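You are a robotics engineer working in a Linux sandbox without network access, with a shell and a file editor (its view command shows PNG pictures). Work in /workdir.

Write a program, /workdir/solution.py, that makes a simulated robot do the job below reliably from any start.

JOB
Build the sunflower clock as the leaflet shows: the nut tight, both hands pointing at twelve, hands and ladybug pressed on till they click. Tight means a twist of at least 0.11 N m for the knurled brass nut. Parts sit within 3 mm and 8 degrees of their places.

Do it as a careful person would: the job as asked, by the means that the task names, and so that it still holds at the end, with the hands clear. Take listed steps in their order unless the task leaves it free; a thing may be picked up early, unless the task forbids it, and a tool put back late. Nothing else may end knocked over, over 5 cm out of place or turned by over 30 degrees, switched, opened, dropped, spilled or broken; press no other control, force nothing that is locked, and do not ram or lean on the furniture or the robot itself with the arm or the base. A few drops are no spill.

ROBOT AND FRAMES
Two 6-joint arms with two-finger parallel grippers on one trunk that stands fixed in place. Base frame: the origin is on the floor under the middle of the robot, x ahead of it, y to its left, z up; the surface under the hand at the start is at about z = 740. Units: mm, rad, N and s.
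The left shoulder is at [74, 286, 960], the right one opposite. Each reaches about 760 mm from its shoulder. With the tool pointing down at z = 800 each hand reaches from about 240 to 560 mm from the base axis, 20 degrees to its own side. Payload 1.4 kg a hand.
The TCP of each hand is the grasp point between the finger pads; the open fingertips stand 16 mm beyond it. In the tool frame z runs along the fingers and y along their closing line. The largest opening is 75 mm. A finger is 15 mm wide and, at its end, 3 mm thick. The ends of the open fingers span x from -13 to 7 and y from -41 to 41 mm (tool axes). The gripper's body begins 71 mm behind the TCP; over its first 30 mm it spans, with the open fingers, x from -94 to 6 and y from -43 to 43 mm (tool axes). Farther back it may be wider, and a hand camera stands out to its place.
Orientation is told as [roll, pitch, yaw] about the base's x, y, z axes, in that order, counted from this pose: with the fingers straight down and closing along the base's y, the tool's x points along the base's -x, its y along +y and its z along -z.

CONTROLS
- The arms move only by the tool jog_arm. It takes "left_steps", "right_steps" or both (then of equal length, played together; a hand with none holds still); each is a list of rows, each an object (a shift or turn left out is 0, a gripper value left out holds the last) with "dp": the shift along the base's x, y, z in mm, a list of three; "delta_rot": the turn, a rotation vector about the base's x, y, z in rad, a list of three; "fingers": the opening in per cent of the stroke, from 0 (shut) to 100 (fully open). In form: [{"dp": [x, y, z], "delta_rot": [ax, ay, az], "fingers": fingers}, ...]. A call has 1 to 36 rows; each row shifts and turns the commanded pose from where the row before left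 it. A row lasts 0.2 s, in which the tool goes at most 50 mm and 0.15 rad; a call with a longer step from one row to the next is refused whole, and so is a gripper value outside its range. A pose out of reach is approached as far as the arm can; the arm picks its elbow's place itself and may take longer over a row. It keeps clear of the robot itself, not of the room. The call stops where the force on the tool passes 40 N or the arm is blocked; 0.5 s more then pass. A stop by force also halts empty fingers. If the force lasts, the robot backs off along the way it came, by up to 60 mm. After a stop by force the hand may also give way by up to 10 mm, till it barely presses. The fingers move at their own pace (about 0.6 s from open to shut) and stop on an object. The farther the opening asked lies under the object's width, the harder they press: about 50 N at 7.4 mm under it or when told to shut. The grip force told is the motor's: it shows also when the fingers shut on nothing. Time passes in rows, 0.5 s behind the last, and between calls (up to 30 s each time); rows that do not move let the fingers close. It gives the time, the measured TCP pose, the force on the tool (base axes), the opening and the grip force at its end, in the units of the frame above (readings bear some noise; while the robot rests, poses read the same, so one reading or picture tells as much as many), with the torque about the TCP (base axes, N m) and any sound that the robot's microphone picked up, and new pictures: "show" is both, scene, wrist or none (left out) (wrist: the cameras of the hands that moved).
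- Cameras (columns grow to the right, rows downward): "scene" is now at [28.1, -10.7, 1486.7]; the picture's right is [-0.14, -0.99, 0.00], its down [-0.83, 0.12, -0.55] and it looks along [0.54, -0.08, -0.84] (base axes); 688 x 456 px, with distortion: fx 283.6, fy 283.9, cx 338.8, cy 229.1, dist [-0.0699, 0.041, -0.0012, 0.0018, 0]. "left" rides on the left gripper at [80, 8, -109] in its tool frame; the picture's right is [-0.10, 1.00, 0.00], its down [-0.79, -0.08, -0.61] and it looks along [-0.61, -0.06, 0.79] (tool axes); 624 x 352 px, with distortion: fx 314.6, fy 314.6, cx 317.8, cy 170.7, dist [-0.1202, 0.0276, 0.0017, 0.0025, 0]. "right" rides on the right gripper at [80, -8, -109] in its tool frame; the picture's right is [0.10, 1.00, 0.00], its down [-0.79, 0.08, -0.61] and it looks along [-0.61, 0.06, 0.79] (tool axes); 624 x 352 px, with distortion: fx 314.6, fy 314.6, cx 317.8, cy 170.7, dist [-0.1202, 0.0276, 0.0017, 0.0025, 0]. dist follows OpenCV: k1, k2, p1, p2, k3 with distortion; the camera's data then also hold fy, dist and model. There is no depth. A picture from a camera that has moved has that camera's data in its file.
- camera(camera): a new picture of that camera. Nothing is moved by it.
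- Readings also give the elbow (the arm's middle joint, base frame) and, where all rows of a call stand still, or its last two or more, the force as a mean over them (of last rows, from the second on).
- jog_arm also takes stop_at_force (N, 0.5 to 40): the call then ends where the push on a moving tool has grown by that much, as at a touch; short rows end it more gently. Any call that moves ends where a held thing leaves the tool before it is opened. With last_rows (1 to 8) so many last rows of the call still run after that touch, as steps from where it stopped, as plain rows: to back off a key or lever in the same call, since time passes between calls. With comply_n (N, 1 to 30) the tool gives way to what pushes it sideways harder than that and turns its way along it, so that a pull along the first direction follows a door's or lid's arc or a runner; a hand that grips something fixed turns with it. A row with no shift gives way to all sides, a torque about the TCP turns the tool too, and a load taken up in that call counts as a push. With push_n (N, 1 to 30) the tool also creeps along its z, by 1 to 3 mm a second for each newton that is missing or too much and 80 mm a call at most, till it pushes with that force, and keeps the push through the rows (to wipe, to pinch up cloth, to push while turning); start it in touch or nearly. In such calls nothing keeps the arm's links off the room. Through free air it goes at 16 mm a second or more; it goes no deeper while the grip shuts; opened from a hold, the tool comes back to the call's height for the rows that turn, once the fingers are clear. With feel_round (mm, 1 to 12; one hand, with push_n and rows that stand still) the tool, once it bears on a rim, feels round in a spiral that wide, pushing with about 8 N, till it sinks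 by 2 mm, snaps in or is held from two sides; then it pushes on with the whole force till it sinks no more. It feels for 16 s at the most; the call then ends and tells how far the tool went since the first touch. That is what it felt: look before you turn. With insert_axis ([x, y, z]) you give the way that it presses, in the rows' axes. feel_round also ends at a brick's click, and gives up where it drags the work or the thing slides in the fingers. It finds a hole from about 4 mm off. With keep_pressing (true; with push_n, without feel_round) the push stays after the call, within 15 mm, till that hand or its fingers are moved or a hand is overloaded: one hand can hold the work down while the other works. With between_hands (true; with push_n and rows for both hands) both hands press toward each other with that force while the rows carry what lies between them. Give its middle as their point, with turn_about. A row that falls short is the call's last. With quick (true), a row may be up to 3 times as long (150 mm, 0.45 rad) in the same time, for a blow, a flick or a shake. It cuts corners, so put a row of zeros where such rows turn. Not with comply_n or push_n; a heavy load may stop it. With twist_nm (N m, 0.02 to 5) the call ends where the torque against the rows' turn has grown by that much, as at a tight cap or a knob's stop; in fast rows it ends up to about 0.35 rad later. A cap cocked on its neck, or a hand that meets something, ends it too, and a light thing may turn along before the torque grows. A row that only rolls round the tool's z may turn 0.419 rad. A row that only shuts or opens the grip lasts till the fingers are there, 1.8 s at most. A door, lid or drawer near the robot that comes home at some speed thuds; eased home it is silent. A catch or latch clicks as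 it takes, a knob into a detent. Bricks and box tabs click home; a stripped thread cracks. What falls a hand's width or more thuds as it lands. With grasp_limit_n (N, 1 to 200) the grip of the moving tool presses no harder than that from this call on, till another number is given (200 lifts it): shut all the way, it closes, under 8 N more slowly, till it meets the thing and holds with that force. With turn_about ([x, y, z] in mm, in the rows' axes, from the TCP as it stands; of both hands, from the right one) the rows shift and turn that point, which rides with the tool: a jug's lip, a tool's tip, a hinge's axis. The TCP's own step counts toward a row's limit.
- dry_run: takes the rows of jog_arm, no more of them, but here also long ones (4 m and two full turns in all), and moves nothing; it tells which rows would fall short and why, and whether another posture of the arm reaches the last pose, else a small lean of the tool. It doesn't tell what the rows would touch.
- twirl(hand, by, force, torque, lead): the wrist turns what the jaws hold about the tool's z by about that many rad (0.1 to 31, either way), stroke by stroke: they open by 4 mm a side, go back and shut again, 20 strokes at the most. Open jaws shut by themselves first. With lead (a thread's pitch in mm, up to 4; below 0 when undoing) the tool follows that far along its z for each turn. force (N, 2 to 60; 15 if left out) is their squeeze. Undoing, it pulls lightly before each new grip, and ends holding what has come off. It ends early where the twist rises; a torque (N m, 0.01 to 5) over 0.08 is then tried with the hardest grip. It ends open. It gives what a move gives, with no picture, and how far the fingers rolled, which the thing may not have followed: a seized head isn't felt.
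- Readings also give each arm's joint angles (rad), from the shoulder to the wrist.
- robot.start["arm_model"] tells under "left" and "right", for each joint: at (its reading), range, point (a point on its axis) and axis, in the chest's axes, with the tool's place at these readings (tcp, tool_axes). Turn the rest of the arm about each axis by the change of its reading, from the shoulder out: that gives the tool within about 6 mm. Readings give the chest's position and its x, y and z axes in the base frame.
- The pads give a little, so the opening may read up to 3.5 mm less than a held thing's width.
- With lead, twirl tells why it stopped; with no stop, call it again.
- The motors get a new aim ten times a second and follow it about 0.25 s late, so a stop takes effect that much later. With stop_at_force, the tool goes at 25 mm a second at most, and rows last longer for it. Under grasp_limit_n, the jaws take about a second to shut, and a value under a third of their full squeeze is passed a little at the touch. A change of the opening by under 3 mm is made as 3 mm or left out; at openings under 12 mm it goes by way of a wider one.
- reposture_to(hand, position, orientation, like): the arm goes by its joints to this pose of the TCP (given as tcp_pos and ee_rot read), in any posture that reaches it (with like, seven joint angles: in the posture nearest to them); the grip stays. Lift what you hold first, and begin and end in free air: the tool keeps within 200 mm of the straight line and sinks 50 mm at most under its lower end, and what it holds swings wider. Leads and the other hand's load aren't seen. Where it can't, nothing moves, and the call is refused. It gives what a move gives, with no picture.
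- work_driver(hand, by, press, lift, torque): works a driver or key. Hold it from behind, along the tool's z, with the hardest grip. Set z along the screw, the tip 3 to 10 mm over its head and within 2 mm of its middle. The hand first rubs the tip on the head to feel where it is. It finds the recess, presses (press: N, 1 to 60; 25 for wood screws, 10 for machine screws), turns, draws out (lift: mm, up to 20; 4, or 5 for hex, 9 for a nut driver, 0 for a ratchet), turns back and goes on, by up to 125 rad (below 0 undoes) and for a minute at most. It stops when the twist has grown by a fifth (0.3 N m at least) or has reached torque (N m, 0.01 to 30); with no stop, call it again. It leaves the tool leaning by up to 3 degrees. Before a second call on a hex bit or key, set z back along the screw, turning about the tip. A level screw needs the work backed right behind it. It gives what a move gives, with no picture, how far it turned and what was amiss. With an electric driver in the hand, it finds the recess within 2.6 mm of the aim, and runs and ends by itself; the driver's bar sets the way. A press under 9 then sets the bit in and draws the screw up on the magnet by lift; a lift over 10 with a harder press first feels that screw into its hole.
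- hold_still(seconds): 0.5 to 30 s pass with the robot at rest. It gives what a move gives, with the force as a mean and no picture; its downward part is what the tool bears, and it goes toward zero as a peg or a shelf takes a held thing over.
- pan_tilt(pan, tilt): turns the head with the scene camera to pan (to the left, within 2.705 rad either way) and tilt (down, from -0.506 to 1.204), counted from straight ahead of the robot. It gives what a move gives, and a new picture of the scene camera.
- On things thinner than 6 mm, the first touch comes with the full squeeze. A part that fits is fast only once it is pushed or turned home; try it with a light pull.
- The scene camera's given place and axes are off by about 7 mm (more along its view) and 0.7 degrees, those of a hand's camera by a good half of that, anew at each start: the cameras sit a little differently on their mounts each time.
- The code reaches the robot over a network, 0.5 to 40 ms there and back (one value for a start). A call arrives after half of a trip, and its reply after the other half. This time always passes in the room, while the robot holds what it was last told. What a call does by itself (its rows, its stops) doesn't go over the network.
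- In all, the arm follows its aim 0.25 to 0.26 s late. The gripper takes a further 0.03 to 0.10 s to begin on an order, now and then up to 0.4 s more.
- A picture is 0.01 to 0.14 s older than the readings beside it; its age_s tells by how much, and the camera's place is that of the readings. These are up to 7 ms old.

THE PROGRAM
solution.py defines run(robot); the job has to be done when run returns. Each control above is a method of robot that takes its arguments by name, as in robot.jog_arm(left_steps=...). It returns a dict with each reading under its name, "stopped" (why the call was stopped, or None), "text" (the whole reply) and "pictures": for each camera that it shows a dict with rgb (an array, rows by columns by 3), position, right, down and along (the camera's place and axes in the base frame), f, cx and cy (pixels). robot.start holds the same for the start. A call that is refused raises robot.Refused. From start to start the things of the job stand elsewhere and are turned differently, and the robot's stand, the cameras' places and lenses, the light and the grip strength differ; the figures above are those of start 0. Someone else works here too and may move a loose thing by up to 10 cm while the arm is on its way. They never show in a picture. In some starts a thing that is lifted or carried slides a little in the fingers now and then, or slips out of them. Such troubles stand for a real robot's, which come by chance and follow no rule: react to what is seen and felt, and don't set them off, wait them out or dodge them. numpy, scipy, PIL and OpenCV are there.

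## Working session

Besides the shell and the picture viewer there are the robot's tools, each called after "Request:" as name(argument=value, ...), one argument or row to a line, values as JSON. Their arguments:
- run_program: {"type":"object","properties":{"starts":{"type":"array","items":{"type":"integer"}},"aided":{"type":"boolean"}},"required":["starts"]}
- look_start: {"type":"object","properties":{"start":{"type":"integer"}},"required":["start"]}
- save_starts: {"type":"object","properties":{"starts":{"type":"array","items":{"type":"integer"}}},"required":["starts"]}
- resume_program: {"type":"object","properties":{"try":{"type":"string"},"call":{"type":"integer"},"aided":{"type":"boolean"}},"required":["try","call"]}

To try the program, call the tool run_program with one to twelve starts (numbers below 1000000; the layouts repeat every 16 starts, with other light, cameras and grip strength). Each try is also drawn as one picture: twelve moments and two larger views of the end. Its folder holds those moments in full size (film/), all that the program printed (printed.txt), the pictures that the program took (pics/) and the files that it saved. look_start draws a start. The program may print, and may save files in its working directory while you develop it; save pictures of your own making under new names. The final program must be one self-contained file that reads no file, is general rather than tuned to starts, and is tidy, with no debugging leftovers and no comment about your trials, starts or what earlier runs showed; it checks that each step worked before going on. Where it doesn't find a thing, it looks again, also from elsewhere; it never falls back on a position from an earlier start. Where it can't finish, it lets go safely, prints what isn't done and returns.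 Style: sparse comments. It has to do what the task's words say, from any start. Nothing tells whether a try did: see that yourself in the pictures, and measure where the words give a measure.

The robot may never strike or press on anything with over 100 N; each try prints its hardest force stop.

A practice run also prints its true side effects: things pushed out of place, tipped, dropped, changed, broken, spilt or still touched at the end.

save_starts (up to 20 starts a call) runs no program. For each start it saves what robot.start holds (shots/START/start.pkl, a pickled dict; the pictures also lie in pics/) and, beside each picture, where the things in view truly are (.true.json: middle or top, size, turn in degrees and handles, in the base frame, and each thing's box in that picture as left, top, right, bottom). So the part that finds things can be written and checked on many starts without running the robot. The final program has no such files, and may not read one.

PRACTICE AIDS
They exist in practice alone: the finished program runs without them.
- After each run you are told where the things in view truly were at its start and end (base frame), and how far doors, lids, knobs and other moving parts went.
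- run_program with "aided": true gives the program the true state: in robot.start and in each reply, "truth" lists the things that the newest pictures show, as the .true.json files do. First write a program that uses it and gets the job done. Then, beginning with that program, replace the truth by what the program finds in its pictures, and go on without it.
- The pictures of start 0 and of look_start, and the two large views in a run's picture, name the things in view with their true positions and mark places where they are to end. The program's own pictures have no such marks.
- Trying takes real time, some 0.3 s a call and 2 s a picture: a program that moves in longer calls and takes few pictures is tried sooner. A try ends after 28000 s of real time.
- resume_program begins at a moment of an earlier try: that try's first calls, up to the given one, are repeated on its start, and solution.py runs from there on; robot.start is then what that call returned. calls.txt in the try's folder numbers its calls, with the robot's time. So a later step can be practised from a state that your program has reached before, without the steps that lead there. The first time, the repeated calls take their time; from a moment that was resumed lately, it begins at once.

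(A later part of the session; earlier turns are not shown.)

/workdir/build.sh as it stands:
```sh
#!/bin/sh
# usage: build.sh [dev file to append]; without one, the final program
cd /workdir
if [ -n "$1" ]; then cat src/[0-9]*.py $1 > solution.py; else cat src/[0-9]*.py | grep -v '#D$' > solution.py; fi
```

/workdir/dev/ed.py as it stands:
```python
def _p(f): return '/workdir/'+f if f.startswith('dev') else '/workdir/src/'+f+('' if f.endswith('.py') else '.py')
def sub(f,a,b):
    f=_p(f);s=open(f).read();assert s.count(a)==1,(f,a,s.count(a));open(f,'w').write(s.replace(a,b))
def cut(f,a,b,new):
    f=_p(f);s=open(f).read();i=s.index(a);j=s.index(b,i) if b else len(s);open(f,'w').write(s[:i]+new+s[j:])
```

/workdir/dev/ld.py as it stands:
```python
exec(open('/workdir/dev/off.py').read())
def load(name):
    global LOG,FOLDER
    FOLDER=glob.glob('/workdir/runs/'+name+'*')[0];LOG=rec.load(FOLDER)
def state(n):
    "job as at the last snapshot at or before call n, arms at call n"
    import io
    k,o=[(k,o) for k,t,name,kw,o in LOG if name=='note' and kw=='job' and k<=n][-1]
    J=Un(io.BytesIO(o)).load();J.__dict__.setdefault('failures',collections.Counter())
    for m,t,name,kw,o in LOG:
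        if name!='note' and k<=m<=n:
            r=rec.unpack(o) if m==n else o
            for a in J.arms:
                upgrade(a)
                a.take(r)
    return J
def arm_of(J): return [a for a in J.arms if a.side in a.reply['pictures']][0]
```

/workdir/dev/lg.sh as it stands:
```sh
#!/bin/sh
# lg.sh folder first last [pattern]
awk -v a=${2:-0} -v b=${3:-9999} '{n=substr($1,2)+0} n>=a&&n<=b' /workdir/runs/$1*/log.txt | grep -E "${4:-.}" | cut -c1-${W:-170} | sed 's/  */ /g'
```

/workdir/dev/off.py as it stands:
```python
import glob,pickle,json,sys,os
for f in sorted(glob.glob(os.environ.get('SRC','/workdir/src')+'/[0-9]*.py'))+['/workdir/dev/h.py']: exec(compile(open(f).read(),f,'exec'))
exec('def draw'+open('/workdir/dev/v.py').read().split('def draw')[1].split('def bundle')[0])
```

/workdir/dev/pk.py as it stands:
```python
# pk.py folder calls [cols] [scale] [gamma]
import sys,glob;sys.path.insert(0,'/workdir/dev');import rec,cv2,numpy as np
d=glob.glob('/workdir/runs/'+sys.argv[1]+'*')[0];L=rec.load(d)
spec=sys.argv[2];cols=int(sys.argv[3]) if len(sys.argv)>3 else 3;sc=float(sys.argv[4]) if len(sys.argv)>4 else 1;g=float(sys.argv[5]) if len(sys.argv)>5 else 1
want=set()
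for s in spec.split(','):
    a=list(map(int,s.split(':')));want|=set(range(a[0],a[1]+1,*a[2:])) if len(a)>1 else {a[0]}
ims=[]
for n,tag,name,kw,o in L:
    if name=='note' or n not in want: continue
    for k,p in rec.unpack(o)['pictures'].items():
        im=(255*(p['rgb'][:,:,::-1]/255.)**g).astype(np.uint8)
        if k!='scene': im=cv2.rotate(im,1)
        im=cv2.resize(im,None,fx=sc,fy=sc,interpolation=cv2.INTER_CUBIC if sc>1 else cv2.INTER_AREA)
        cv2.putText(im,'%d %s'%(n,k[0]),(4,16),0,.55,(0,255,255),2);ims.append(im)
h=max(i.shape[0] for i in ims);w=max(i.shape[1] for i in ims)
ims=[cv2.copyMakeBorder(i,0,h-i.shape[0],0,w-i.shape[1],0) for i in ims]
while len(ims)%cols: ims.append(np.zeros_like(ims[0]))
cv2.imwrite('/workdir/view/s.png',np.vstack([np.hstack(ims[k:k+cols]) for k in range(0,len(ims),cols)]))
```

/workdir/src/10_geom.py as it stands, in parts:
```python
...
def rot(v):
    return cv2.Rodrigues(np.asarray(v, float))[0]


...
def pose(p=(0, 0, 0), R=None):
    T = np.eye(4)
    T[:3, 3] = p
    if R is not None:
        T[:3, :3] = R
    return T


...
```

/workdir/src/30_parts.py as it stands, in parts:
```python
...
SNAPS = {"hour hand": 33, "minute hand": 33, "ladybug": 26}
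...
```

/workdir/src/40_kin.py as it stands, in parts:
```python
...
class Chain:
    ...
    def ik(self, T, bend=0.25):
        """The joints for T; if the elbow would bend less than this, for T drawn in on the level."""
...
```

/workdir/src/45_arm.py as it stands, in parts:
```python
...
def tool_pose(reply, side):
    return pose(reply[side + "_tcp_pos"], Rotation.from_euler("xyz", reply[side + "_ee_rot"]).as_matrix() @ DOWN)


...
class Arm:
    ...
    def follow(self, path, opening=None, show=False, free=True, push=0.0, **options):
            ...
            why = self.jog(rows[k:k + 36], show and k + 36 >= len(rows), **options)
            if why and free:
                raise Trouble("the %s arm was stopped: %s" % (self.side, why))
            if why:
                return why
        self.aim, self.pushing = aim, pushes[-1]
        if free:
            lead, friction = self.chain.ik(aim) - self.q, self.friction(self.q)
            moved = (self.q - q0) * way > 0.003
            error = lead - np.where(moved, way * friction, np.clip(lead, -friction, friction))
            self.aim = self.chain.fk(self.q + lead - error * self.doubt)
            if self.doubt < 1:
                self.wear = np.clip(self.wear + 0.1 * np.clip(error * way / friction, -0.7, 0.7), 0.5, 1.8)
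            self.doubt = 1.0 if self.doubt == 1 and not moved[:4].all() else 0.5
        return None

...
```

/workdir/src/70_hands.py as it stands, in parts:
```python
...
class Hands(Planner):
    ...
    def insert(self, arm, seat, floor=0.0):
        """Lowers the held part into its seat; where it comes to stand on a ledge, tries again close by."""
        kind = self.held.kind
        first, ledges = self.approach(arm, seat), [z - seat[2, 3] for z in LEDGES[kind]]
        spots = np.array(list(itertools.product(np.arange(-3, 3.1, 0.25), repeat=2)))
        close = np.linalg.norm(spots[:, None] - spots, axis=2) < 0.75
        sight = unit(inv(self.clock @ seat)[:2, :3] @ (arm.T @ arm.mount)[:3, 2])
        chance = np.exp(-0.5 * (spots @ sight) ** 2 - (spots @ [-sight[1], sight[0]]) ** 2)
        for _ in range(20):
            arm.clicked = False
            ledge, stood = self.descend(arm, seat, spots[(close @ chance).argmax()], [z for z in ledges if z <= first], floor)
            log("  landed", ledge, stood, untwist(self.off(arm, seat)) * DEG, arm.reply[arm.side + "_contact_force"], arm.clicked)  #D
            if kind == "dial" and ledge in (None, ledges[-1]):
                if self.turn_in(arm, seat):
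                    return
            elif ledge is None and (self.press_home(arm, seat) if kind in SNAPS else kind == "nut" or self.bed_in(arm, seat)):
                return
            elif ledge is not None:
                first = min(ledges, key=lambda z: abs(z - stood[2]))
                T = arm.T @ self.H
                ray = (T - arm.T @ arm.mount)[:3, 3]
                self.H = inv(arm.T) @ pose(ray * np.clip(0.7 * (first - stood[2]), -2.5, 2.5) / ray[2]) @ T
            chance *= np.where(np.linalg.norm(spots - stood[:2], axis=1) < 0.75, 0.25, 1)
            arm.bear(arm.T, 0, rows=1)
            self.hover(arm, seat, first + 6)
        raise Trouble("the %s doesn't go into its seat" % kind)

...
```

```bash
cd /workdir; for r in 043_start105 043_start107; do echo == $r; cat runs/$r/printed.txt; grep -aE 'PLAN|TROUBLE|SLIDE|ASIDE|HUNT|SLID|press|twist|poised|settled (hour|minute|lady)' runs/$r/log.txt | cut -c1-150; done
```

```text
== 043_start105
real 2990 s, 620 calls
[9] PLAN movement [ 523.  -308.6] ('right', -0.2, 4.71) seat [0. 0.] via None
[29] PLAN orange petal [333.5 -28.2] ('right', -0.5, 0) seat [-68.  -0.] via None
[29] SLIDE [ 58.2  81.4  -1.3   0.2   0.3 -22.9] []
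[37] PLAN orange petal [333.5 -28.2] ('right', -0.2, 0) seat [  0. -68.] via None
[55] PLAN orange petal [431.   99.3] ('right', -0.35, 1.57) seat [-68.  -0.] via None
[74] PLAN orange petal [528.5  84.3] ('left', -0.2, 3.14) seat [68.  0.] via None
[79] PLAN orange petal [503.5 191.8] ('left', 0.0, -1.57) seat [68.  0.] via None
[95] PLAN orange petal [528.8  84.9] ('left', 0.0, 0) seat [-0. 68.] via [390.   61.2]
[103] PLAN orange petal [387.5  63. ] ('right', 0.0, 3.14) seat [-0. 68.] via None
[118] PLAN yellow petal [468.5 309.3] ('left', -0.2, 3.14) seat [ 58.9 -34. ] via None
[134] PLAN yellow petal [382.9 161.6] ('left', 0.13, 0) seat [ 34.  -58.9] via None
[148] PLAN yellow petal [403.9 363.4] ('left', -0.35, 3.14) seat [58.9 34. ] via None
[168] PLAN yellow petal [570.5 308.9] ('left', -0.2, 1.57) seat [-58.9  34. ] via [448.4  29.4]
[177] PLAN yellow petal [446.9  30.6] ('right', 0.0, 0) seat [-34.   58.9] via None
[194] PLAN yellow petal [593.7 132.2] ('left', -0.5, -1.57) seat [-58.9  34. ] via [400.6  21.6]
[203] PLAN yellow petal [398.5  22.1] ('right', 0.0, 3.14) seat [34.  58.9] via None
[218] PLAN yellow petal [649.6 329. ] ('left', -0.5, 1.57) seat [-34.  -58.9] via [408.4  29.4]
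[227] PLAN yellow petal [406.7  29.2] ('right', 0.0, 0) seat [-58.9  34. ] via None
[243] PLAN yellow petal [667.4 105.5] ('left', -0.98, 1.57) seat [-58.9 -34. ] via [379.4  58.4]
[250] TROUBLE the fingers don't get down to their place
[255] PLAN yellow petal [723.1 155.6] ('left', -0.98, -1.57) seat [-58.9 -34. ] via [368.8  40. ]
[264] PLAN yellow petal [368.5  36.7] ('right', -0.2, 0) seat [-58.9 -34. ] via None
[281] PLAN yellow petal [665.3 104.5] ('left', -0.98, 1.57) seat [-34.  -58.9] via [379.4  58.4]
[291] PLAN yellow petal [381.8  60. ] ('right', -0.35, 0) seat [-34.  -58.9] via None
[297]    SLID 1.7 px
[307] PLAN leaf [ 449.3 -273.2] ('right', -0.2, 3.14) seat [-145.   19.] via None
[324] PLAN leaf [ 361.8 -281.9] ('right', -0.35, 0) seat [-145.  -19.] via None
[344] PLAN dial [ 675.8 -418.2] ('right', -0.75, 5.76) seat [0. 0.] via [430.  80.]
[346] PLAN dial [ 675.8 -418.2] ('right', -0.75, 5.76) seat [0. 0.] via [430.  80.]
[355] PLAN dial [429.8  79.3] ('right', 0.0, 2.62) seat [0. 0.] via None
[375] PLAN nut [ 405.5 -412.5] ('right', 0.0, 1.05) seat [0. 0.] via None
[452]   twist [12.4  9.4] False
[457]   twist [16.4 11.4 14.4 16.4 11.4] False
[462]   twist [19.4 18.4 18.4 17.4 16.5] False
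[465] PLAN hour hand [ 448.9 -410.8] ('right', 0.0, 0) seat [0. 0.] via None
[507]   poised [-1.6  0.6  1.4  0.3  0.7  0. ]
[508]   press 12 [1.1, -0.7, 12.2] False [-1.2 -0.2 -1.3]
[509]   press 17 [-0.4, -0.9, 14.4] True [-2.2 -0.2 -3. ]
[512]   settled hour hand 0.63 0.65 0.66 0.27 0.34 100 [-0.6 -0.2  0.  -0.  -0.6 -0.1]
[512] PLAN minute hand [ 493.5 -414. ] ('right', 0.0, 0) seat [0. 0.] via None
[574]   poised [-1.5 -0.2  1.6  0.4  0.4 -0. ]
[575]   press 12 [0.8, 0.2, 11.5] False [-1.3  0.1 -1.4]
[576]   press 17 [-1.1, -0.5, 11.9] False [-2.2 -0.3 -2. ]
[577]   press 23 [1.1, -0.1, 16.9] True [-2.9 -0.2 -3.7]
[580]   settled minute hand 0.79 0.42 0.79 0.35 0.39 120 [-1.1 -0.4 -0.   0.  -0.7 -0.1]
[580] PLAN ladybug [ 638.8 -259.7] ('right', -0.63, -0.55) seat [-172.    0.] via [370. -20.]
[581] PLAN ladybug [ 649.  -263.2] ('right', -0.75, -0.55) seat [-172.    0.] via [ 390. -280.]
[590] PLAN ladybug [ 385.2 -280.6] ('right', -0.35, 3.14) seat [-172.    0.] via None
[595]    SLID 1.8 px
[595] TROUBLE the ladybug can't be brought to its seat as it is held
[603] PLAN ladybug [369.5 -21.5] ('right', -0.35, 3.69) seat [-172.    0.] via None
[614]   poised [-0.7 -1.  -0.5  0.5  0.2  0.3]
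[615]   press 12 [-1.1, -0.2, 10.7] False [-1.  -0.2 -1.9]
[616]   press 17 [-1.2, -0.7, 16.3] True [-1.6  0.  -4.2]
[619]   settled ladybug 0.45 0.46 0.47 0.43 0.46 50 [ 0.1 -0.6  0.   0.   0.  -1.2]
== 043_start107
real 3080 s, 627 calls
[9] PLAN movement [ 526.  -320.6] ('right', 0.13, 4.71) seat [0. 0.] via None
[28] PLAN orange petal [336.4 -95.1] ('right', 0.0, 3.14) seat [-68.  -0.] via None
[43] PLAN orange petal [493.9  24.9] ('right', -0.63, 0) seat [68.  0.] via None
[43] SLIDE [-80.3 -99.8  -1.1  -0.3  -0.6 -51.6] ['leaf']
[43] ASIDE leaf
[51] PLAN orange petal [493.9  24.9] ('right', -0.63, 0) seat [68.  0.] via None
[51] SLIDE [-80.3 -99.8  -1.1  -0.3  -0.6 -51.6] []
[60] PLAN orange petal [493.9  24.9] ('right', -0.35, 0) seat [-0. 68.] via None
[76] PLAN orange petal [481.4 252.4] ('left', -0.2, 0) seat [  0. -68.] via [471.6  30.6]
[81] TROUBLE the left hand's camera doesn't find the clock
[86] PLAN orange petal [483.1 250.6] ('left', -0.2, 0) seat [  0. -68.] via [471.6  30.6]
[90] PLAN orange petal [483.1 250.6] ('left', 0.25, 3.14) seat [68.  0.] via [491.6 -50.6]
[98] PLAN orange petal [488.8 -50. ] ('right', -0.2, 0) seat [68.  0.] via None
[114] PLAN orange petal [690.6 233.1] ('left', -0.5, 3.14) seat [  0. -68.] via [500.6 -18.4]
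[123] PLAN orange petal [497.3 -15.3] ('right', 0.0, 3.14) seat [  0. -68.] via None
[126] TROUBLE the orange petal isn't under the fingers
[131] PLAN orange petal [500.6 -74.4] ('right', -0.2, 3.14) seat [  0. -68.] via None
[146] PLAN yellow petal [413.1  35.6] ('right', -0.2, 0) seat [-34.   58.9] via None
[166]    SLID 2.3 px
[174] PLAN yellow petal [415.5 125.5] ('right', 0.0, 0) seat [ 34.  -58.9] via None
[190] PLAN yellow petal [578.1 363.1] ('left', -0.35, 3.14) seat [-58.9 -34. ] via None
[208]    SLID 1.7 px
[210] PLAN yellow petal [428.1 308.1] ('left', 0.0, 3.14) seat [-58.9  34. ] via [410.   -1.2]
[218] PLAN yellow petal [406.2   3.3] ('right', 0.0, 0) seat [ 58.9 -34. ] via None
[235] PLAN yellow petal [575.6 188.1] ('left', -0.35, 3.14) seat [-58.9  34. ] via None
[237] PLAN yellow petal [555.4 151.1] ('left', 0.0, 3.14) seat [58.9 34. ] via [411.6  29.4]
[245] PLAN yellow petal [552.7 412.7] ('left', -0.35, 0) seat [-58.9  34. ] via [491.6  -9.4]
[253] PLAN yellow petal [487.6  -6.6] ('right', 0.0, 3.14) seat [-34.  -58.9] via None
[268] PLAN yellow petal [409.   37.7] ('right', -0.2, 0) seat [58.9 34. ] via None
[285] PLAN yellow petal [622.4  63.5] ('left', -0.5, 1.57) seat [34.  58.9] via [448.4  29.4]
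[294] PLAN yellow petal [445.6  32.8] ('right', 0.0, 0) seat [-58.9  34. ] via None
[312] PLAN yellow petal [680.6  33.1] ('left', -0.85, -1.57) seat [34.  58.9] via [488.8   0. ]
[322] PLAN yellow petal [488.4 -11.5] ('right', -0.35, 0) seat [34.  58.9] via None
[337] PLAN leaf [ 361.8 -360.7] ('right', 0.0, 0) seat [-145.   19.] via None
[369] PLAN leaf [ 331.8 -240.7] ('right', 0.0, 3.14) seat [-145.  -19.] via None
[370] PLAN leaf [ 321.8 -196.2] ('right', 0.0, 3.14) seat [-145.  -19.] via None
[386] PLAN dial [ 599.8 -470.2] ('right', -0.35, 5.76) seat [0. 0.] via None
[388] PLAN dial [ 599.8 -470.2] ('right', -0.35, 5.76) seat [0. 0.] via None
[389] PLAN dial [ 605.5 -472.4] ('right', -0.5, 0.0) seat [0. 0.] via [450.  80.]
[397] PLAN dial [449.8  79.2] ('right', 0.13, 2.62) seat [0. 0.] via None
[413] PLAN nut [ 367.  -459.9] ('right', 0.0, 1.05) seat [0. 0.] via None
[444]   twist [8.1] False
[445]   twist [9.9] False
[446]   twist [4.8] False
[448]   twist [10.] False
[449]   twist [7.9] False
[450]   twist [8.] False
[499]   twist [18.1 20.1 18.1 17.1 17.1] False
[502] PLAN hour hand [ 409.9 -445.6] ('right', 0.0, 0) seat [0. 0.] via None
[558]   poised [-0.4 -0.6  2.  -1.4  1.1  0.2]
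[559]   press 12 [0.2, 0.3, 10.0] False [ 0.  -0.8 -1.8]
[560]   press 17 [0.0, 0.0, 12.5] False [ 0.1 -1.1 -2.4]
[561]   press 23 [0.0, 0.4, 17.6] True [ 0.2 -1.4 -4.3]
[564]   settled hour hand 0.61 0.61 0.60 0.25 0.25 109 [ 0.1 -0.2  0.  -0.1 -0.5  0.1]
[564] PLAN minute hand [ 453.6 -438.1] ('right', 0.0, 0) seat [0. 0.] via None
[588]   poised [-1.6 -0.2  1.8 -0.3  0.6  0.1]
[589]   press 12 [0.0, 0.2, 9.5] False [ 0.  -0.5 -1.5]
[590]   press 17 [-0.8, 0.0, 12.0] False [ 0.  -0.8 -2. ]
[591]   press 23 [-0.1, -0.2, 18.8] True [ 0.3 -1.  -4.3]
[594]   settled minute hand 0.73 0.73 0.75 0.35 0.32 126 [ 0.2  0.2  0.1 -0.1 -0.5  0.1]
[594] PLAN ladybug [ 701.8 -246.2] ('right', -0.63, 3.69) seat [-172.    0.] via [ 350. -180.]
[595] PLAN ladybug [ 709.5 -249.1] ('right', -0.75, 3.14) seat [-172.    0.] via [ 350. -260.]
[605] PLAN ladybug [ 345.2 -258.9] ('right', 0.0, 3.14) seat [-172.    0.] via None
[620]   poised [0.6 0.2 1.9 0.2 0.4 0.1]
[621]   press 12 [0.5, -0.3, 11.3] False [-0.8 -0.  -1.4]
[622]   press 17 [-0.5, -0.2, 11.4] False [-1.3 -0.  -1.8]
[623]   press 23 [0.5, -1.2, 15.1] True [-1.7  0.2 -3.6]
[626]   settled ladybug 0.66 0.61 0.65 0.53 0.54 69 [ 0.3  0.4 -0.  -0.   0.2  1.1]
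```

View /workdir/runs/043_start105/film.png

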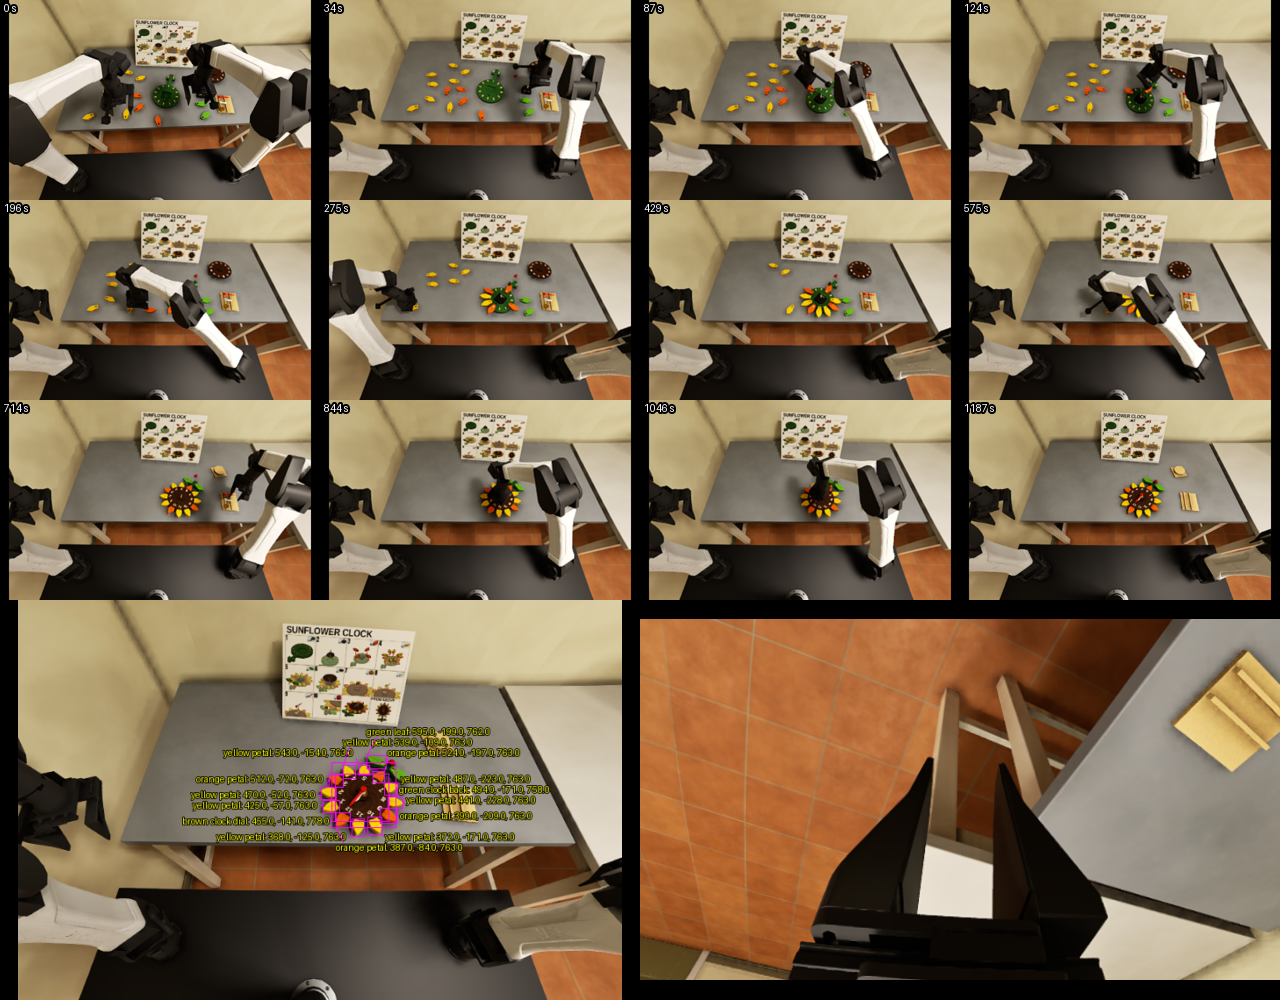

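```bash
cd /workdir && W=130 dev/lg.sh 043_start105 465 580 'PLAN|hover|aimed|landed|over|poised|SLID|miss' | cut -c1-125
```

```text
[465] PLAN hour hand [ 448.9 -410.8] ('right', 0.0, 0) seat [0. 0.] via None
[468] miss [ 1.8 -1.1 0.2 0.1 0.1 -0.1]
[470] over [-2.2 -1. 40. -0.2 -0. -0.4]
[471] hover [ 0.4 0.9 22.3 -0.2 -0. -0.2]
[473] aimed [0. 0.] [-0.8 -1.7 19.4 -0.9 0.3 -0.1]
[479] aimed [0. 0.] [-1. -1.9 19.6 -0.9 0.4 -0.1]
[481] aimed [0. 0.] [-0.7 -1.6 19.3 -0.8 0.4 -0.1]
[483] landed 15.999999999999993 [-1.2 -1.7 19.3] [-1.4 -1.1 18.8 -0.8 0.7 -0.1] [-1.8, -1.0, 6.7] False
[485] hover [ 0.2 3.7 19.8 0.7 -0.1 -0. ]
[491] aimed [0. 0.] [ 0.2 -0.4 17.4 -0.2 -0.2 -0.1]
[493] landed 15.999999999999993 [ 0.2 -0.5 17.2] [ 0.7 -0.1 16.9 -0.1 -0.4 -0.1] [-2.5, 0.0, 5.4] False
[495] hover [ 1.7 2.2 18.6 0.4 -0.4 0.1]
[502] aimed [-0.5 0.2] [-0.2 0.7 14.2 0.4 -0. 0.2]
[506] landed None [-1. 1.2 5.1] [-1.1 0.8 0.1 0.5 0.3 0. ] [1.2, 0.4, 4.2] False
[507] poised [-1.6 0.6 1.4 0.3 0.7 0. ]
[512] PLAN minute hand [ 493.5 -414. ] ('right', 0.0, 0) seat [0. 0.] via None
[515] miss [ 0.2 0.1 0.2 0.1 0.1 -0.1]
[517] over [ 0.6 2.1 27.3 0.5 0.1 -0.3]
[518] hover [-1.9 -2.7 15.8 -0.4 0. -0.3]
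[523] aimed [0. 0.] [-0.9 -1. 8.3 0.4 -0.4 -0.2]
[525] landed 6.799999999999997 [-0.9 -1.1 8.1] [-0.5 -0.9 7.8 0.4 -0.5 -0.2] [-1.2, -0.6, 5.8] False
[527] hover [ 1.4 0.7 8.4 0.4 -0.2 0. ]
[532] aimed [0. 0.] [ 0. -0.4 7. 0.1 0.2 0. ]
[534] landed 6.799999999999997 [-0.6 -1. 6.2] [-0.4 -0.3 4.7 0.1 0.4 0. ] [1.9, 0.1, 3.3] False
[536] hover [-0.5 0.9 13.4 -0. 0.4 0. ]
[539] aimed [0.2 0.2] [-0.9 -1.6 8.8 -0.3 0.3 -0. ]
[542] aimed [0.2 0.2] [-0. -1. 7.5 -0. 0. -0.1]
[544] landed 6.799999999999997 [ 0. -1.3 6.5] [ 0.6 -1.3 6.2 -0.3 -0.1 -0. ] [0.7, 1.5, 6.4] False
[546] hover [ 0. -1.5 12.7 -0.2 0.1 -0. ]
[547] aimed [0.2 0.2] [ 0.5 -1. 8.5 0.2 -0.2 -0. ]
[549] landed 6.799999999999997 [ 0.1 -1.6 7. ] [ 0.3 -1.1 6.6 -0. -0.1 -0.1] [-2.6, -0.1, 4.8] False
[551] hover [-1.1 -0.8 13.4 -0.3 0.1 -0.1]
[554] aimed [0.2 0.2] [ 0.5 1.5 7.4 0.4 -0.4 -0.1]
[556] landed 6.799999999999997 [0.2 1.1 6.8] [ 0.7 1.4 6.3 0.2 -0.4 -0.1] [-0.6, -0.6, 5.5] False
[558] hover [ 1.5 2.4 12. 0.5 -0.3 0.1]
[564] aimed [0.2 0. ] [ 0.9 1. 7.4 0.2 -0.1 -0.1]
[566] landed 6.799999999999997 [0.8 0.9 7.2] [ 1.3 1.3 6.5 0.2 -0.3 -0.1] [-1.5, -0.4, 6.6] False
[568] hover [-0.3 0.5 13.5 -0. 0.1 -0.1]
[570] aimed [0. 0.] [-0.8 -0.6 7.5 -0. 0.1 -0.1]
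[573] landed None [-1. -0.8 5.6] [-0.7 0.4 0.5 0.1 0.1 -0.1] [1.0, 0.7, 5.9] False
[574] poised [-1.5 -0.2 1.6 0.4 0.4 -0. ]
[580] PLAN ladybug [ 638.8 -259.7] ('right', -0.63, -0.55) seat [-172. 0.] via [370. -20.]
```

```bash
cd /workdir && W=130 dev/lg.sh 043_start107 502 594 'PLAN|hover|landed|over|poised|SLID|miss' | cut -c1-125; grep -a " cal \|clock" runs/043_start107/log.txt | awk -F'[][]' '$2>=76 && $2<=90' | cut -c1-190
```

```text
[502] PLAN hour hand [ 409.9 -445.6] ('right', 0.0, 0) seat [0. 0.] via None
[505] miss [ 0.9 0. -0.2 0. 0. -0. ]
[507] over [-0.7 4.1 35.6 0.3 0.4 -1.5]
[508] hover [ 2.6 0.8 23.8 0.2 0.3 -0.9]
[519] landed 15.999999999999993 [ 1. 2.1 19.2] [ 1.1 1.7 18.7 0.6 0.8 -0.1] [-0.8, -1.5, 6.3] False
[521] hover [-1.1 -2.9 18.9 -0.2 0.5 0.3]
[533] landed 15.999999999999993 [ 2.8 4.4 16.5] [ 3. 4.2 15.9 0.6 -0. 0.1] [-2.2, -1.1, 3.0] False
[535] hover [ 1.3 1.7 24.1 0.4 -0.3 0. ]
[557] landed None [0.1 0.4 7.9] [-0.5 -0.5 0.8 -1.8 1.1 -0. ] [0.7, 0.4, 4.2] False
[558] poised [-0.4 -0.6 2. -1.4 1.1 0.2]
[564] PLAN minute hand [ 453.6 -438.1] ('right', 0.0, 0) seat [0. 0.] via None
[567] miss [-0.2 -1.4 -0.2 -0. -0.3 -0.2]
[569] over [ 0.1 2.4 26.1 0.4 -0.4 -0. ]
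[570] hover [ 3.3 -1.3 13.6 0.2 -0.1 -0.5]
[576] landed 6.799999999999997 [0.4 1.4 9.2] [ 0.2 1. 8.6 1.4 1.1 -0. ] [-2.0, -1.0, 5.7] False
[578] hover [-1.1 -1. 11.9 -0.3 0.5 -0. ]
[587] landed None [-1.1 -0.2 5.9] [-1.2 -1.3 0.3 -0.1 0.4 0.1] [1.3, 0.6, 5.8] False
[588] poised [-1.6 -0.2 1.8 -0.3 0.6 0.1]
[594] PLAN ladybug [ 701.8 -246.2] ('right', -0.63, 3.69) seat [-172. 0.] via [ 350. -180.]
[76]    clock 0.97 84 [0.7 0.  1.1 0.1 0.1 0.2]
[78]    clock 0.06 35 [-0.9  5.7 12.  12.1  3.5 -5. ]
[79]    clock 0.73 409 [ -2.4 -19.6   2.4  -1.   -1.8  -1.2]
[79]  cal [26.9  5.7] [ 18.7  -2.5   4.6  24.2 -14.1  -1.8] [ 8.3 -7.9  1.1] [-1.3 -0.2] [0. 0.]
[80]    clock 0.68 417 [10.9 -1.  12.4 -0.1 -2.2 -0.5]
[80]  cal [108.4 157.3 154.1] [  -0.6    1.     2.3   32.3  -92.1 -201.3] [ 7.5 -6.4 -0.7] [0. 0.] [12.   9.1]
[81]    clock 0.72 414 [ 2.6 -3.9 13.6 -0.2 -3.4 -0.1]
[81]  cal [293.5 260.7 286.6 273.2] [ 11.5   5.    7.   37.3 -22.8 -17. ] [13.  -8.7  0.4] [-2.1  2.1] [ 5.2 -9. ]
[81] TROUBLE the left hand's camera doesn't find the clock
[87]    clock 0.66 410 [  2.6 -15.9  16.1  -0.6  -3.7  -2.1]
[87]  cal [27.6  5.2] [  5.5   2.8   8.9  46.9 -28.  -23.3] [14.2 -6.9 -1.9] [-0.6  1.6] [0. 0.]
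[88]    clock 0.77 427 [-1.9  0.7  2.9  0.1 -0.3  0.4]
[88]  cal [32.9 36.  13.2] [ 10.1   2.6   4.1  55.6 -21.1 -10.5] [15.  -8.3 -4.2] [-0.5  2.2] [0. 0.]
[89]    clock 0.75 443 [-1.6 -0.6  1.5 -0.2  0.1 -0. ]
[89]  cal [37.8 40.6 41.9 17.7] [ 11.8   3.3   5.8  52.6 -20.4  -7.1] [14.7 -8.9 -4. ] [-0.5  2.2] [0. 0.]
[90]    clock 0.73 446 [-0.5 -0.5  3.1 -0.5 -0.3  0.1]
[90]  cal [48.9 54.7 55.5 55.5 31. ] [ 15.9   2.8   5.3  53.9 -16.4   5.1] [14.5 -9.9 -4.9] [-0.1  2. ] [0. 0.]
```

```bash
cd /workdir && for r in 035_start24 036_start24 037_start40 037_start47 040_start68 041_start72; do echo == $r; awk '/PLAN/{on=($0~/hand/); if(on)print} on&&/landed/{print}' runs/$r/log.txt | cut -c1-110 | head -24; done; python dev/pk.py 043_start107 78,79,80,81,87,88 3 0.8 0.8
```

```text
== 035_start24
== 036_start24
== 037_start40
== 037_start47
== 040_start68
[405] PLAN hour hand [ 312.5 -350.9] ('right', 0.0, 0) seat [0. 0.] via None
[425]   landed None [-1.7 -0.2  3.9] [-1.6 -0.1  2.2  0.9  1.8 -0.2] [-0.4, -0.5, 4.0] 
[431] PLAN minute hand [ 356.2 -345.5] ('right', 0.0, 0) seat [0. 0.] via None
[441]   landed 6.799999999999997 [1.1 0.4 7.7] [ 1.2  0.1  7.3  0.4  0.6 -0.1] [-1.0, -0.1, 6.2] 
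[449]   landed None [-0.1 -0.1  5.4] [-0.5 -0.2  0.3 -0.3  0.9 -0. ] [0.5, 0.2, 5.2] 
== 041_start72
[522] PLAN hour hand [ 417.6 -358.3] ('right', 0.0, 0) seat [0. 0.] via None
[537]   landed None [-1.2  0.6  9.8] [-1.7  0.1  2.9 -0.4  1.1 -0.1] [0.2, 0.7, 6.2] 
[542] PLAN minute hand [ 457.5 -336.6] ('right', 0.0, 0) seat [0. 0.] via None
[560]   landed 6.799999999999997 [0.6 1.7 9.3] [ 0.5  1.5  8.8 -0.   0.8 -0.1] [-0.7, -0.3, 5.7] 
[570]   landed None [ 0.1 -0.2  5.8] [-0.3 -0.8  1.1 -0.5  0.6 -0.2] [2.0, 0.8, 4.8] 
```

View /workdir/view/s.png

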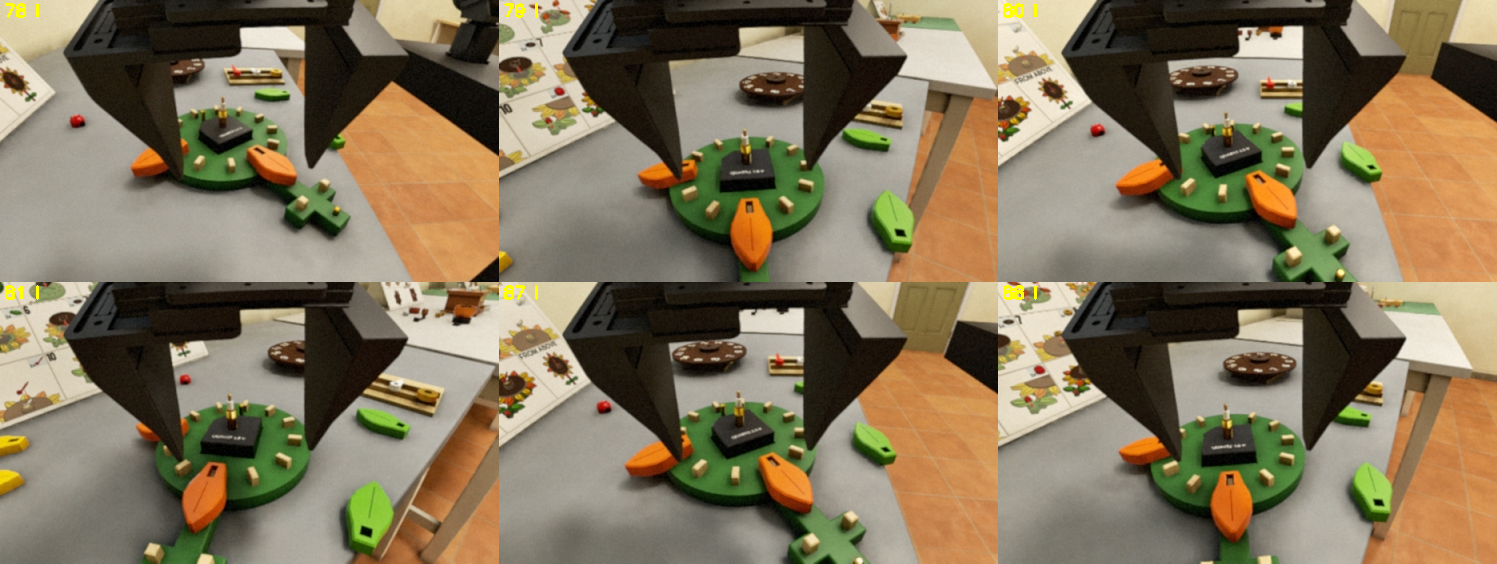

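```bash
cd /workdir && cat dev/t59.py; W=130 dev/lg.sh 043_start107 508 557 'hover|aimed|landed' | cut -c1-125; cat > dev/t67.py <<'EOF'
# per call: change of commanded joints vs change of measured joints (mrad)
exec(open('/workdir/dev/ld.py').read())
load(sys.argv[1]);side=sys.argv[2];a,b=int(sys.argv[3]),int(sys.argv[4])
J=state(a);arm=[x for x in J.arms if x.side==side][0];ch=arm.chain
cmd=tool_pose(LOG[0][4],side);prev=None
for n,t,name,kw,o in LOG:
    if name=='note': continue
    if name=='jog_arm' and side+'_steps' in kw:
        for r in kw[side+'_steps']: cmd=pose(cmd[:3,3]+r.get('dp',0),rot(r.get('delta_rot',[0,0,0]))@cmd[:3,:3])
        if o['stopped']: cmd=tool_pose(o,side)
    if a-1<=n<=b:
        q=ch.ik(pose(arm.shift)@tool_pose(o,side));c=ch.ik(pose(arm.shift)@cmd)
        if prev: print(n,len(kw.get(side+'_steps',[])),'dcmd',(c-prev[1])*1e3,'dq',(q-prev[0])*1e3,'lead',(c-q)*1e3)
        prev=q,c
EOF
python dev/t67.py 043_start107 right 521 557
```

```text
exec(open('/workdir/dev/ld.py').read())
np.set_printoptions(precision=3)
load(sys.argv[1]);side=sys.argv[2]
for n in range(int(sys.argv[3]),int(sys.argv[4])+1):
    J=state(n);a=[a for a in J.arms if a.side==side][0]
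    print(n,np.array(a.reply[side+'_joint angles']),a.q[2].round(3),a.reply['t'],[k for k in a.reply if 'reach' in k or 'short' in k])
print(a.reply['text'])
[508] hover [ 2.6 0.8 23.8 0.2 0.3 -0.9]
[514] aimed [0. 0.] [ 1.1 2.2 19.5 0.6 0.9 -0.2]
[516] aimed [0. 0.] [ 0.8 1.6 19.5 0.5 1. -0.1]
[517] aimed [0. 0.] [ 0.8 1.6 19.5 0.5 1. -0.1]
[519] landed 15.999999999999993 [ 1. 2.1 19.2] [ 1.1 1.7 18.7 0.6 0.8 -0.1] [-0.8, -1.5, 6.3] False
[521] hover [-1.1 -2.9 18.9 -0.2 0.5 0.3]
[524] aimed [0. 0.] [ 1.6 2.3 16.5 0.6 0.1 0.2]
[528] aimed [0. 0.] [ 1.1 1.7 17.8 0.2 0.3 0.1]
[531] aimed [0. 0.] [ 1.3 1.9 17.9 0.1 0.4 0.1]
[533] landed 15.999999999999993 [ 2.8 4.4 16.5] [ 3. 4.2 15.9 0.6 -0. 0.1] [-2.2, -1.1, 3.0] False
[535] hover [ 1.3 1.7 24.1 0.4 -0.3 0. ]
[540] aimed [0. 0.] [ 0.9 1.4 16.2 -0.8 0.5 -0.1]
[547] aimed [0. 0.] [ 0.5 1.5 17.8 -0.9 0.7 0.1]
[552] aimed [0. 0.] [ 0.7 1.1 15.9 -1.7 1. -0. ]
[557] landed None [0.1 0.4 7.9] [-0.5 -0.5 0.8 -1.8 1.1 -0. ] [0.7, 0.4, 4.2] False
521 3 dcmd [ 15.  -28.4  14.6  19.8  22.1  10.6] dq [ 12.5 -15.3  17.6   9.3  18.3   4.9] lead [  0.7 -14.2  -7.5  10.5   0.5  16.3]
522 1 dcmd [ -3.7 -10.2  -3.7  -7.8  -5.7  -4.7] dq [ -0.3 -10.9  -1.7  -1.7  -1.1  -0.5] lead [ -2.7 -13.5  -9.6   4.4  -4.1  12.2]
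523 1 dcmd [ -0.3  10.7  -0.9 -19.7  -1.    9.5] dq [-2.2  0.9 -3.9 -9.5  0.3  5.4] lead [-0.8 -3.7 -6.6 -5.7 -5.4 16.3]
524 2 dcmd [-2.2 35.6 -3.3  7.   0.4 -4.2] dq [-1.  20.2 -3.5 -5.1 -0.6 -1.7] lead [-2.  11.7 -6.5  6.4 -4.5 13.8]
525 1 dcmd [ -0.8 -35.4  -4.4  -5.1  -0.7  -1.5] dq [ 0.8 -3.5 -2.  -3.5 -0.3  0.6] lead [ -3.6 -20.3  -8.9   4.8  -4.9  11.7]
526 1 dcmd [ 0.7 14.4 -2.  18.6 -0.3  0.5] dq [-0.5 -0.6 -2.8 15.9  0.  -0.3] lead [-2.4 -5.3 -8.2  7.5 -5.2 12.5]
527 1 dcmd [-0.5 -0.9 -2.1  2.2  0.  -0.2] dq [ 0.8 -1.  -0.   1.9  0.5 -0.2] lead [ -3.7  -5.2 -10.3   7.8  -5.7  12.5]
528 2 dcmd [ 0.8 24.5  0.2 -6.2  0.5 -0.2] dq [-0.1  7.8 -4.8 -0.3 -0.8  0. ] lead [-2.8 11.4 -5.3  1.9 -4.3 12.2]
529 1 dcmd [ -0.1 -38.8  -5.9  -0.3  -0.9  -0.1] dq [-1.8 -5.9 -0.8 -5.8 -0.1 -1.1] lead [ -1.2 -21.5 -10.4   7.4  -5.1  13.2]
530 1 dcmd [-1.6 13.5 -0.2 12.2 -0.  -0.8] dq [ 0.7  0.1  0.4 11.5  1.   0.9] lead [ -3.5  -8.1 -11.    8.1  -6.1  11.4]
531 2 dcmd [ 0.6 26.9  0.8 -6.2  1.   0.8] dq [ 1.2  9.  -5.6 -0.7 -0.7  1.3] lead [-4.1  9.8 -4.6  2.6 -4.4 10.9]
532 2 dcmd [  1.2   0.5  15.1 -24.3  -0.7   1.3] dq [  0.7   2.7   0.4 -13.3  -0.   -1.5] lead [-3.6  7.7 10.2 -8.5 -5.  13.7]
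533 2 dcmd [ 0.8 12.4  1.9 -6.7 11.  -1.7] dq [ 0.2 -1.   3.9 -3.9  1.8  1.1] lead [ -3.   21.    8.2 -11.3   4.1  10.9]
534 3 dcmd [  0.1 -29.  -18.3  12.5  -9.3   1.2] dq [ 0.5 -2.7 -0.8  0.9 -1.4  0.5] lead [-3.5 -5.2 -9.3  0.3 -3.8 11.6]
535 3 dcmd [  7.8 -31.   15.9  28.1   9.5   8.6] dq [  4.  -22.    7.8  14.4   5.8  -0.3] lead [  0.4 -14.2  -1.2  14.   -0.   20.5]
536 1 dcmd [ -3.2   9.7  -9.7 -18.6  -4.7  -6. ] dq [-1.2 -0.1 -8.1 -1.6 -0.8  0.5] lead [-1.5 -4.4 -2.8 -3.  -3.9 13.9]
537 1 dcmd [-1.1 -0.2 -8.1 19.7 -0.7  0.7] dq [ 0.3  1.7 -3.6 12.2 -0.   0.6] lead [-2.9 -6.3 -7.3  4.5 -4.6 14. ]
538 1 dcmd [  0.1   2.   -4.  -11.8  -0.1   0.4] dq [ 1.3 -2.6 -4.6 -4.9  1.4  0.8] lead [-4.  -1.7 -6.7 -2.4 -6.1 13.7]
539 1 dcmd [ 1.2 -2.6 -4.7 17.7  1.4  0.7] dq [-1.7  1.9 -4.1 10.3 -2.6 -2.3] lead [-1.1 -6.2 -7.3  5.1 -2.1 16.7]
540 2 dcmd [-1.7 47.8 -2.6 -4.3 -2.4 -2.3] dq [-0.5 33.  -4.4 -1.   1.6  3. ] lead [-2.3  8.5 -5.6  1.8 -6.2 11.4]
541 1 dcmd [ -0.5 -34.8  -5.4  -1.    1.6   3.2] dq [-2.  -3.2 -5.5 -4.3 -1.3  0.8] lead [ -0.7 -23.1  -5.5   5.   -3.3  13.7]
542 1 dcmd [-2.  14.8 -5.1 16.5  4.3  0.6] dq [-0.  -1.3 -0.8 10.6  1.3  2.1] lead [-2.7 -7.  -9.7 10.9 -0.2 12.2]
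543 1 dcmd [-0.  -1.  -1.8  3.8 -4.3 -6.2] dq [ 2.8 -0.2 -1.3  3.3  1.   0.8] lead [ -5.5  -7.7 -10.1  11.3  -5.6   5.2]
544 1 dcmd [ 2.7 -0.5 -0.8  2.3  0.9 -3. ] dq [-0.4  0.8 -1.9  2.  -2.  -5.3] lead [-2.4 -9.  -9.  11.5 -2.6  7.6]
545 1 dcmd [-0.3  1.1 -2.4  2.6 -2.   4.3] dq [-0.2 -0.2 -0.1  0.3 -0.  -0.2] lead [ -2.5  -7.7 -11.4  13.9  -4.6  12.1]
546 1 dcmd [-0.3 -0.4  0.4  1.5  0.1 -0.3] dq [0. 0. 0. 0. 0. 0.] lead [ -2.7  -8.1 -11.   15.4  -4.5  11.8]
547 2 dcmd [-0.1 26.5  1.1 -8.   0.1 -0.1] dq [-1.8  7.3 -2.1  1.1 -1.2 -1.7] lead [-1.  11.1 -7.8  6.3 -3.3 13.4]
548 1 dcmd [ -1.8 -40.9  -4.    1.4  -1.3  -1.6] dq [  0.6 -13.4  -4.   -0.    0.7   0.2] lead [ -3.4 -16.4  -7.7   7.8  -5.3  11.5]
549 1 dcmd [ 0.7 10.5 -3.7 13.7  6.6  0.3] dq [ 1.3  1.  -3.1 15.9  1.9  1.5] lead [-4.  -6.9 -8.3  5.6 -0.7 10.3]
550 1 dcmd [  1.3   1.1  -3.  -13.9  -3.9   1.5] dq [-1.3 -0.3 -3.5 -9.1 -1.5 -1.5] lead [-1.5 -5.4 -7.9  0.8 -3.2 13.3]
551 1 dcmd [-1.2 -0.3 -3.8 17.3 -1.4 -1.3] dq [  1.1   1.2 -10.4  16.    0.3   0.2] lead [-3.8 -6.9 -1.2  2.1 -4.8 11.7]
552 2 dcmd [ 1.  45.1 -8.5 -1.7  0.4  0.1] dq [ 0.7 28.6 -0.1 -4.   1.   2.1] lead [-3.5  9.6 -9.7  4.3 -5.5  9.7]
553 1 dcmd [  0.8  -0.3  16.2 -20.3   1.    2.1] dq [-0.6  2.2 -1.5 -0.7 -0.  -0.6] lead [ -2.2   7.    8.  -15.2  -4.5  12.4]
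554 2 dcmd [-0.6 13.1  1.9 -0.4 10.8 -0.5] dq [ -2.4   0.7  12.8 -11.7   0.9  -1.4] lead [-0.4 19.5 -2.8 -3.9  5.4 13.3]
555 2 dcmd [ -2.3  -5.1  17.7 -25.5  -9.9  -1.4] dq [  0.7   4.6   9.  -14.9  -1.8  -0.3] lead [ -3.3   9.8   5.9 -14.5  -2.7  12.2]
556 2 dcmd [ 0.7 10.9  5.  -2.8  9.  -0.2] dq [ -1.3   6.9  15.5 -19.7  -0.8   0.7] lead [-1.3 13.8 -4.6  2.3  7.1 11.3]
557 2 dcmd [ -1.4   4.3  15.3 -19.6  -2.5   0.7] dq [ 1.2  1.   0.6 -2.   0.9  1.1] lead [ -3.9  17.1  10.1 -15.3   3.7  10.9]
```

```bash
cd /workdir && cp -r src old/src_043 && python - <<'EOF'
exec(open('/workdir/dev/ed.py').read())
sub('45_arm','''            moved = (self.q - q0) * way > 0.003
            error = lead - np.where(moved, way * friction, np.clip(lead, -friction, friction))
''','''            went = np.where(way == 0, np.sign(self.q - q0), way)
            moved = (self.q - q0) * went > 0.003
            error = lead - np.where(moved, went * friction, np.clip(lead, -friction, friction))
''')
sub('70_hands','''        chance = np.exp(-0.5 * (spots @ sight) ** 2 - ''','''        chance = np.exp(-0.5 * (spots @ sight + 0.6 * (kind in SNAPS)) ** 2 - ''')
EOF
./build.sh && python dev/lint.py; ./build.sh dev/h.py
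```

```text
undefined set()
long []
```

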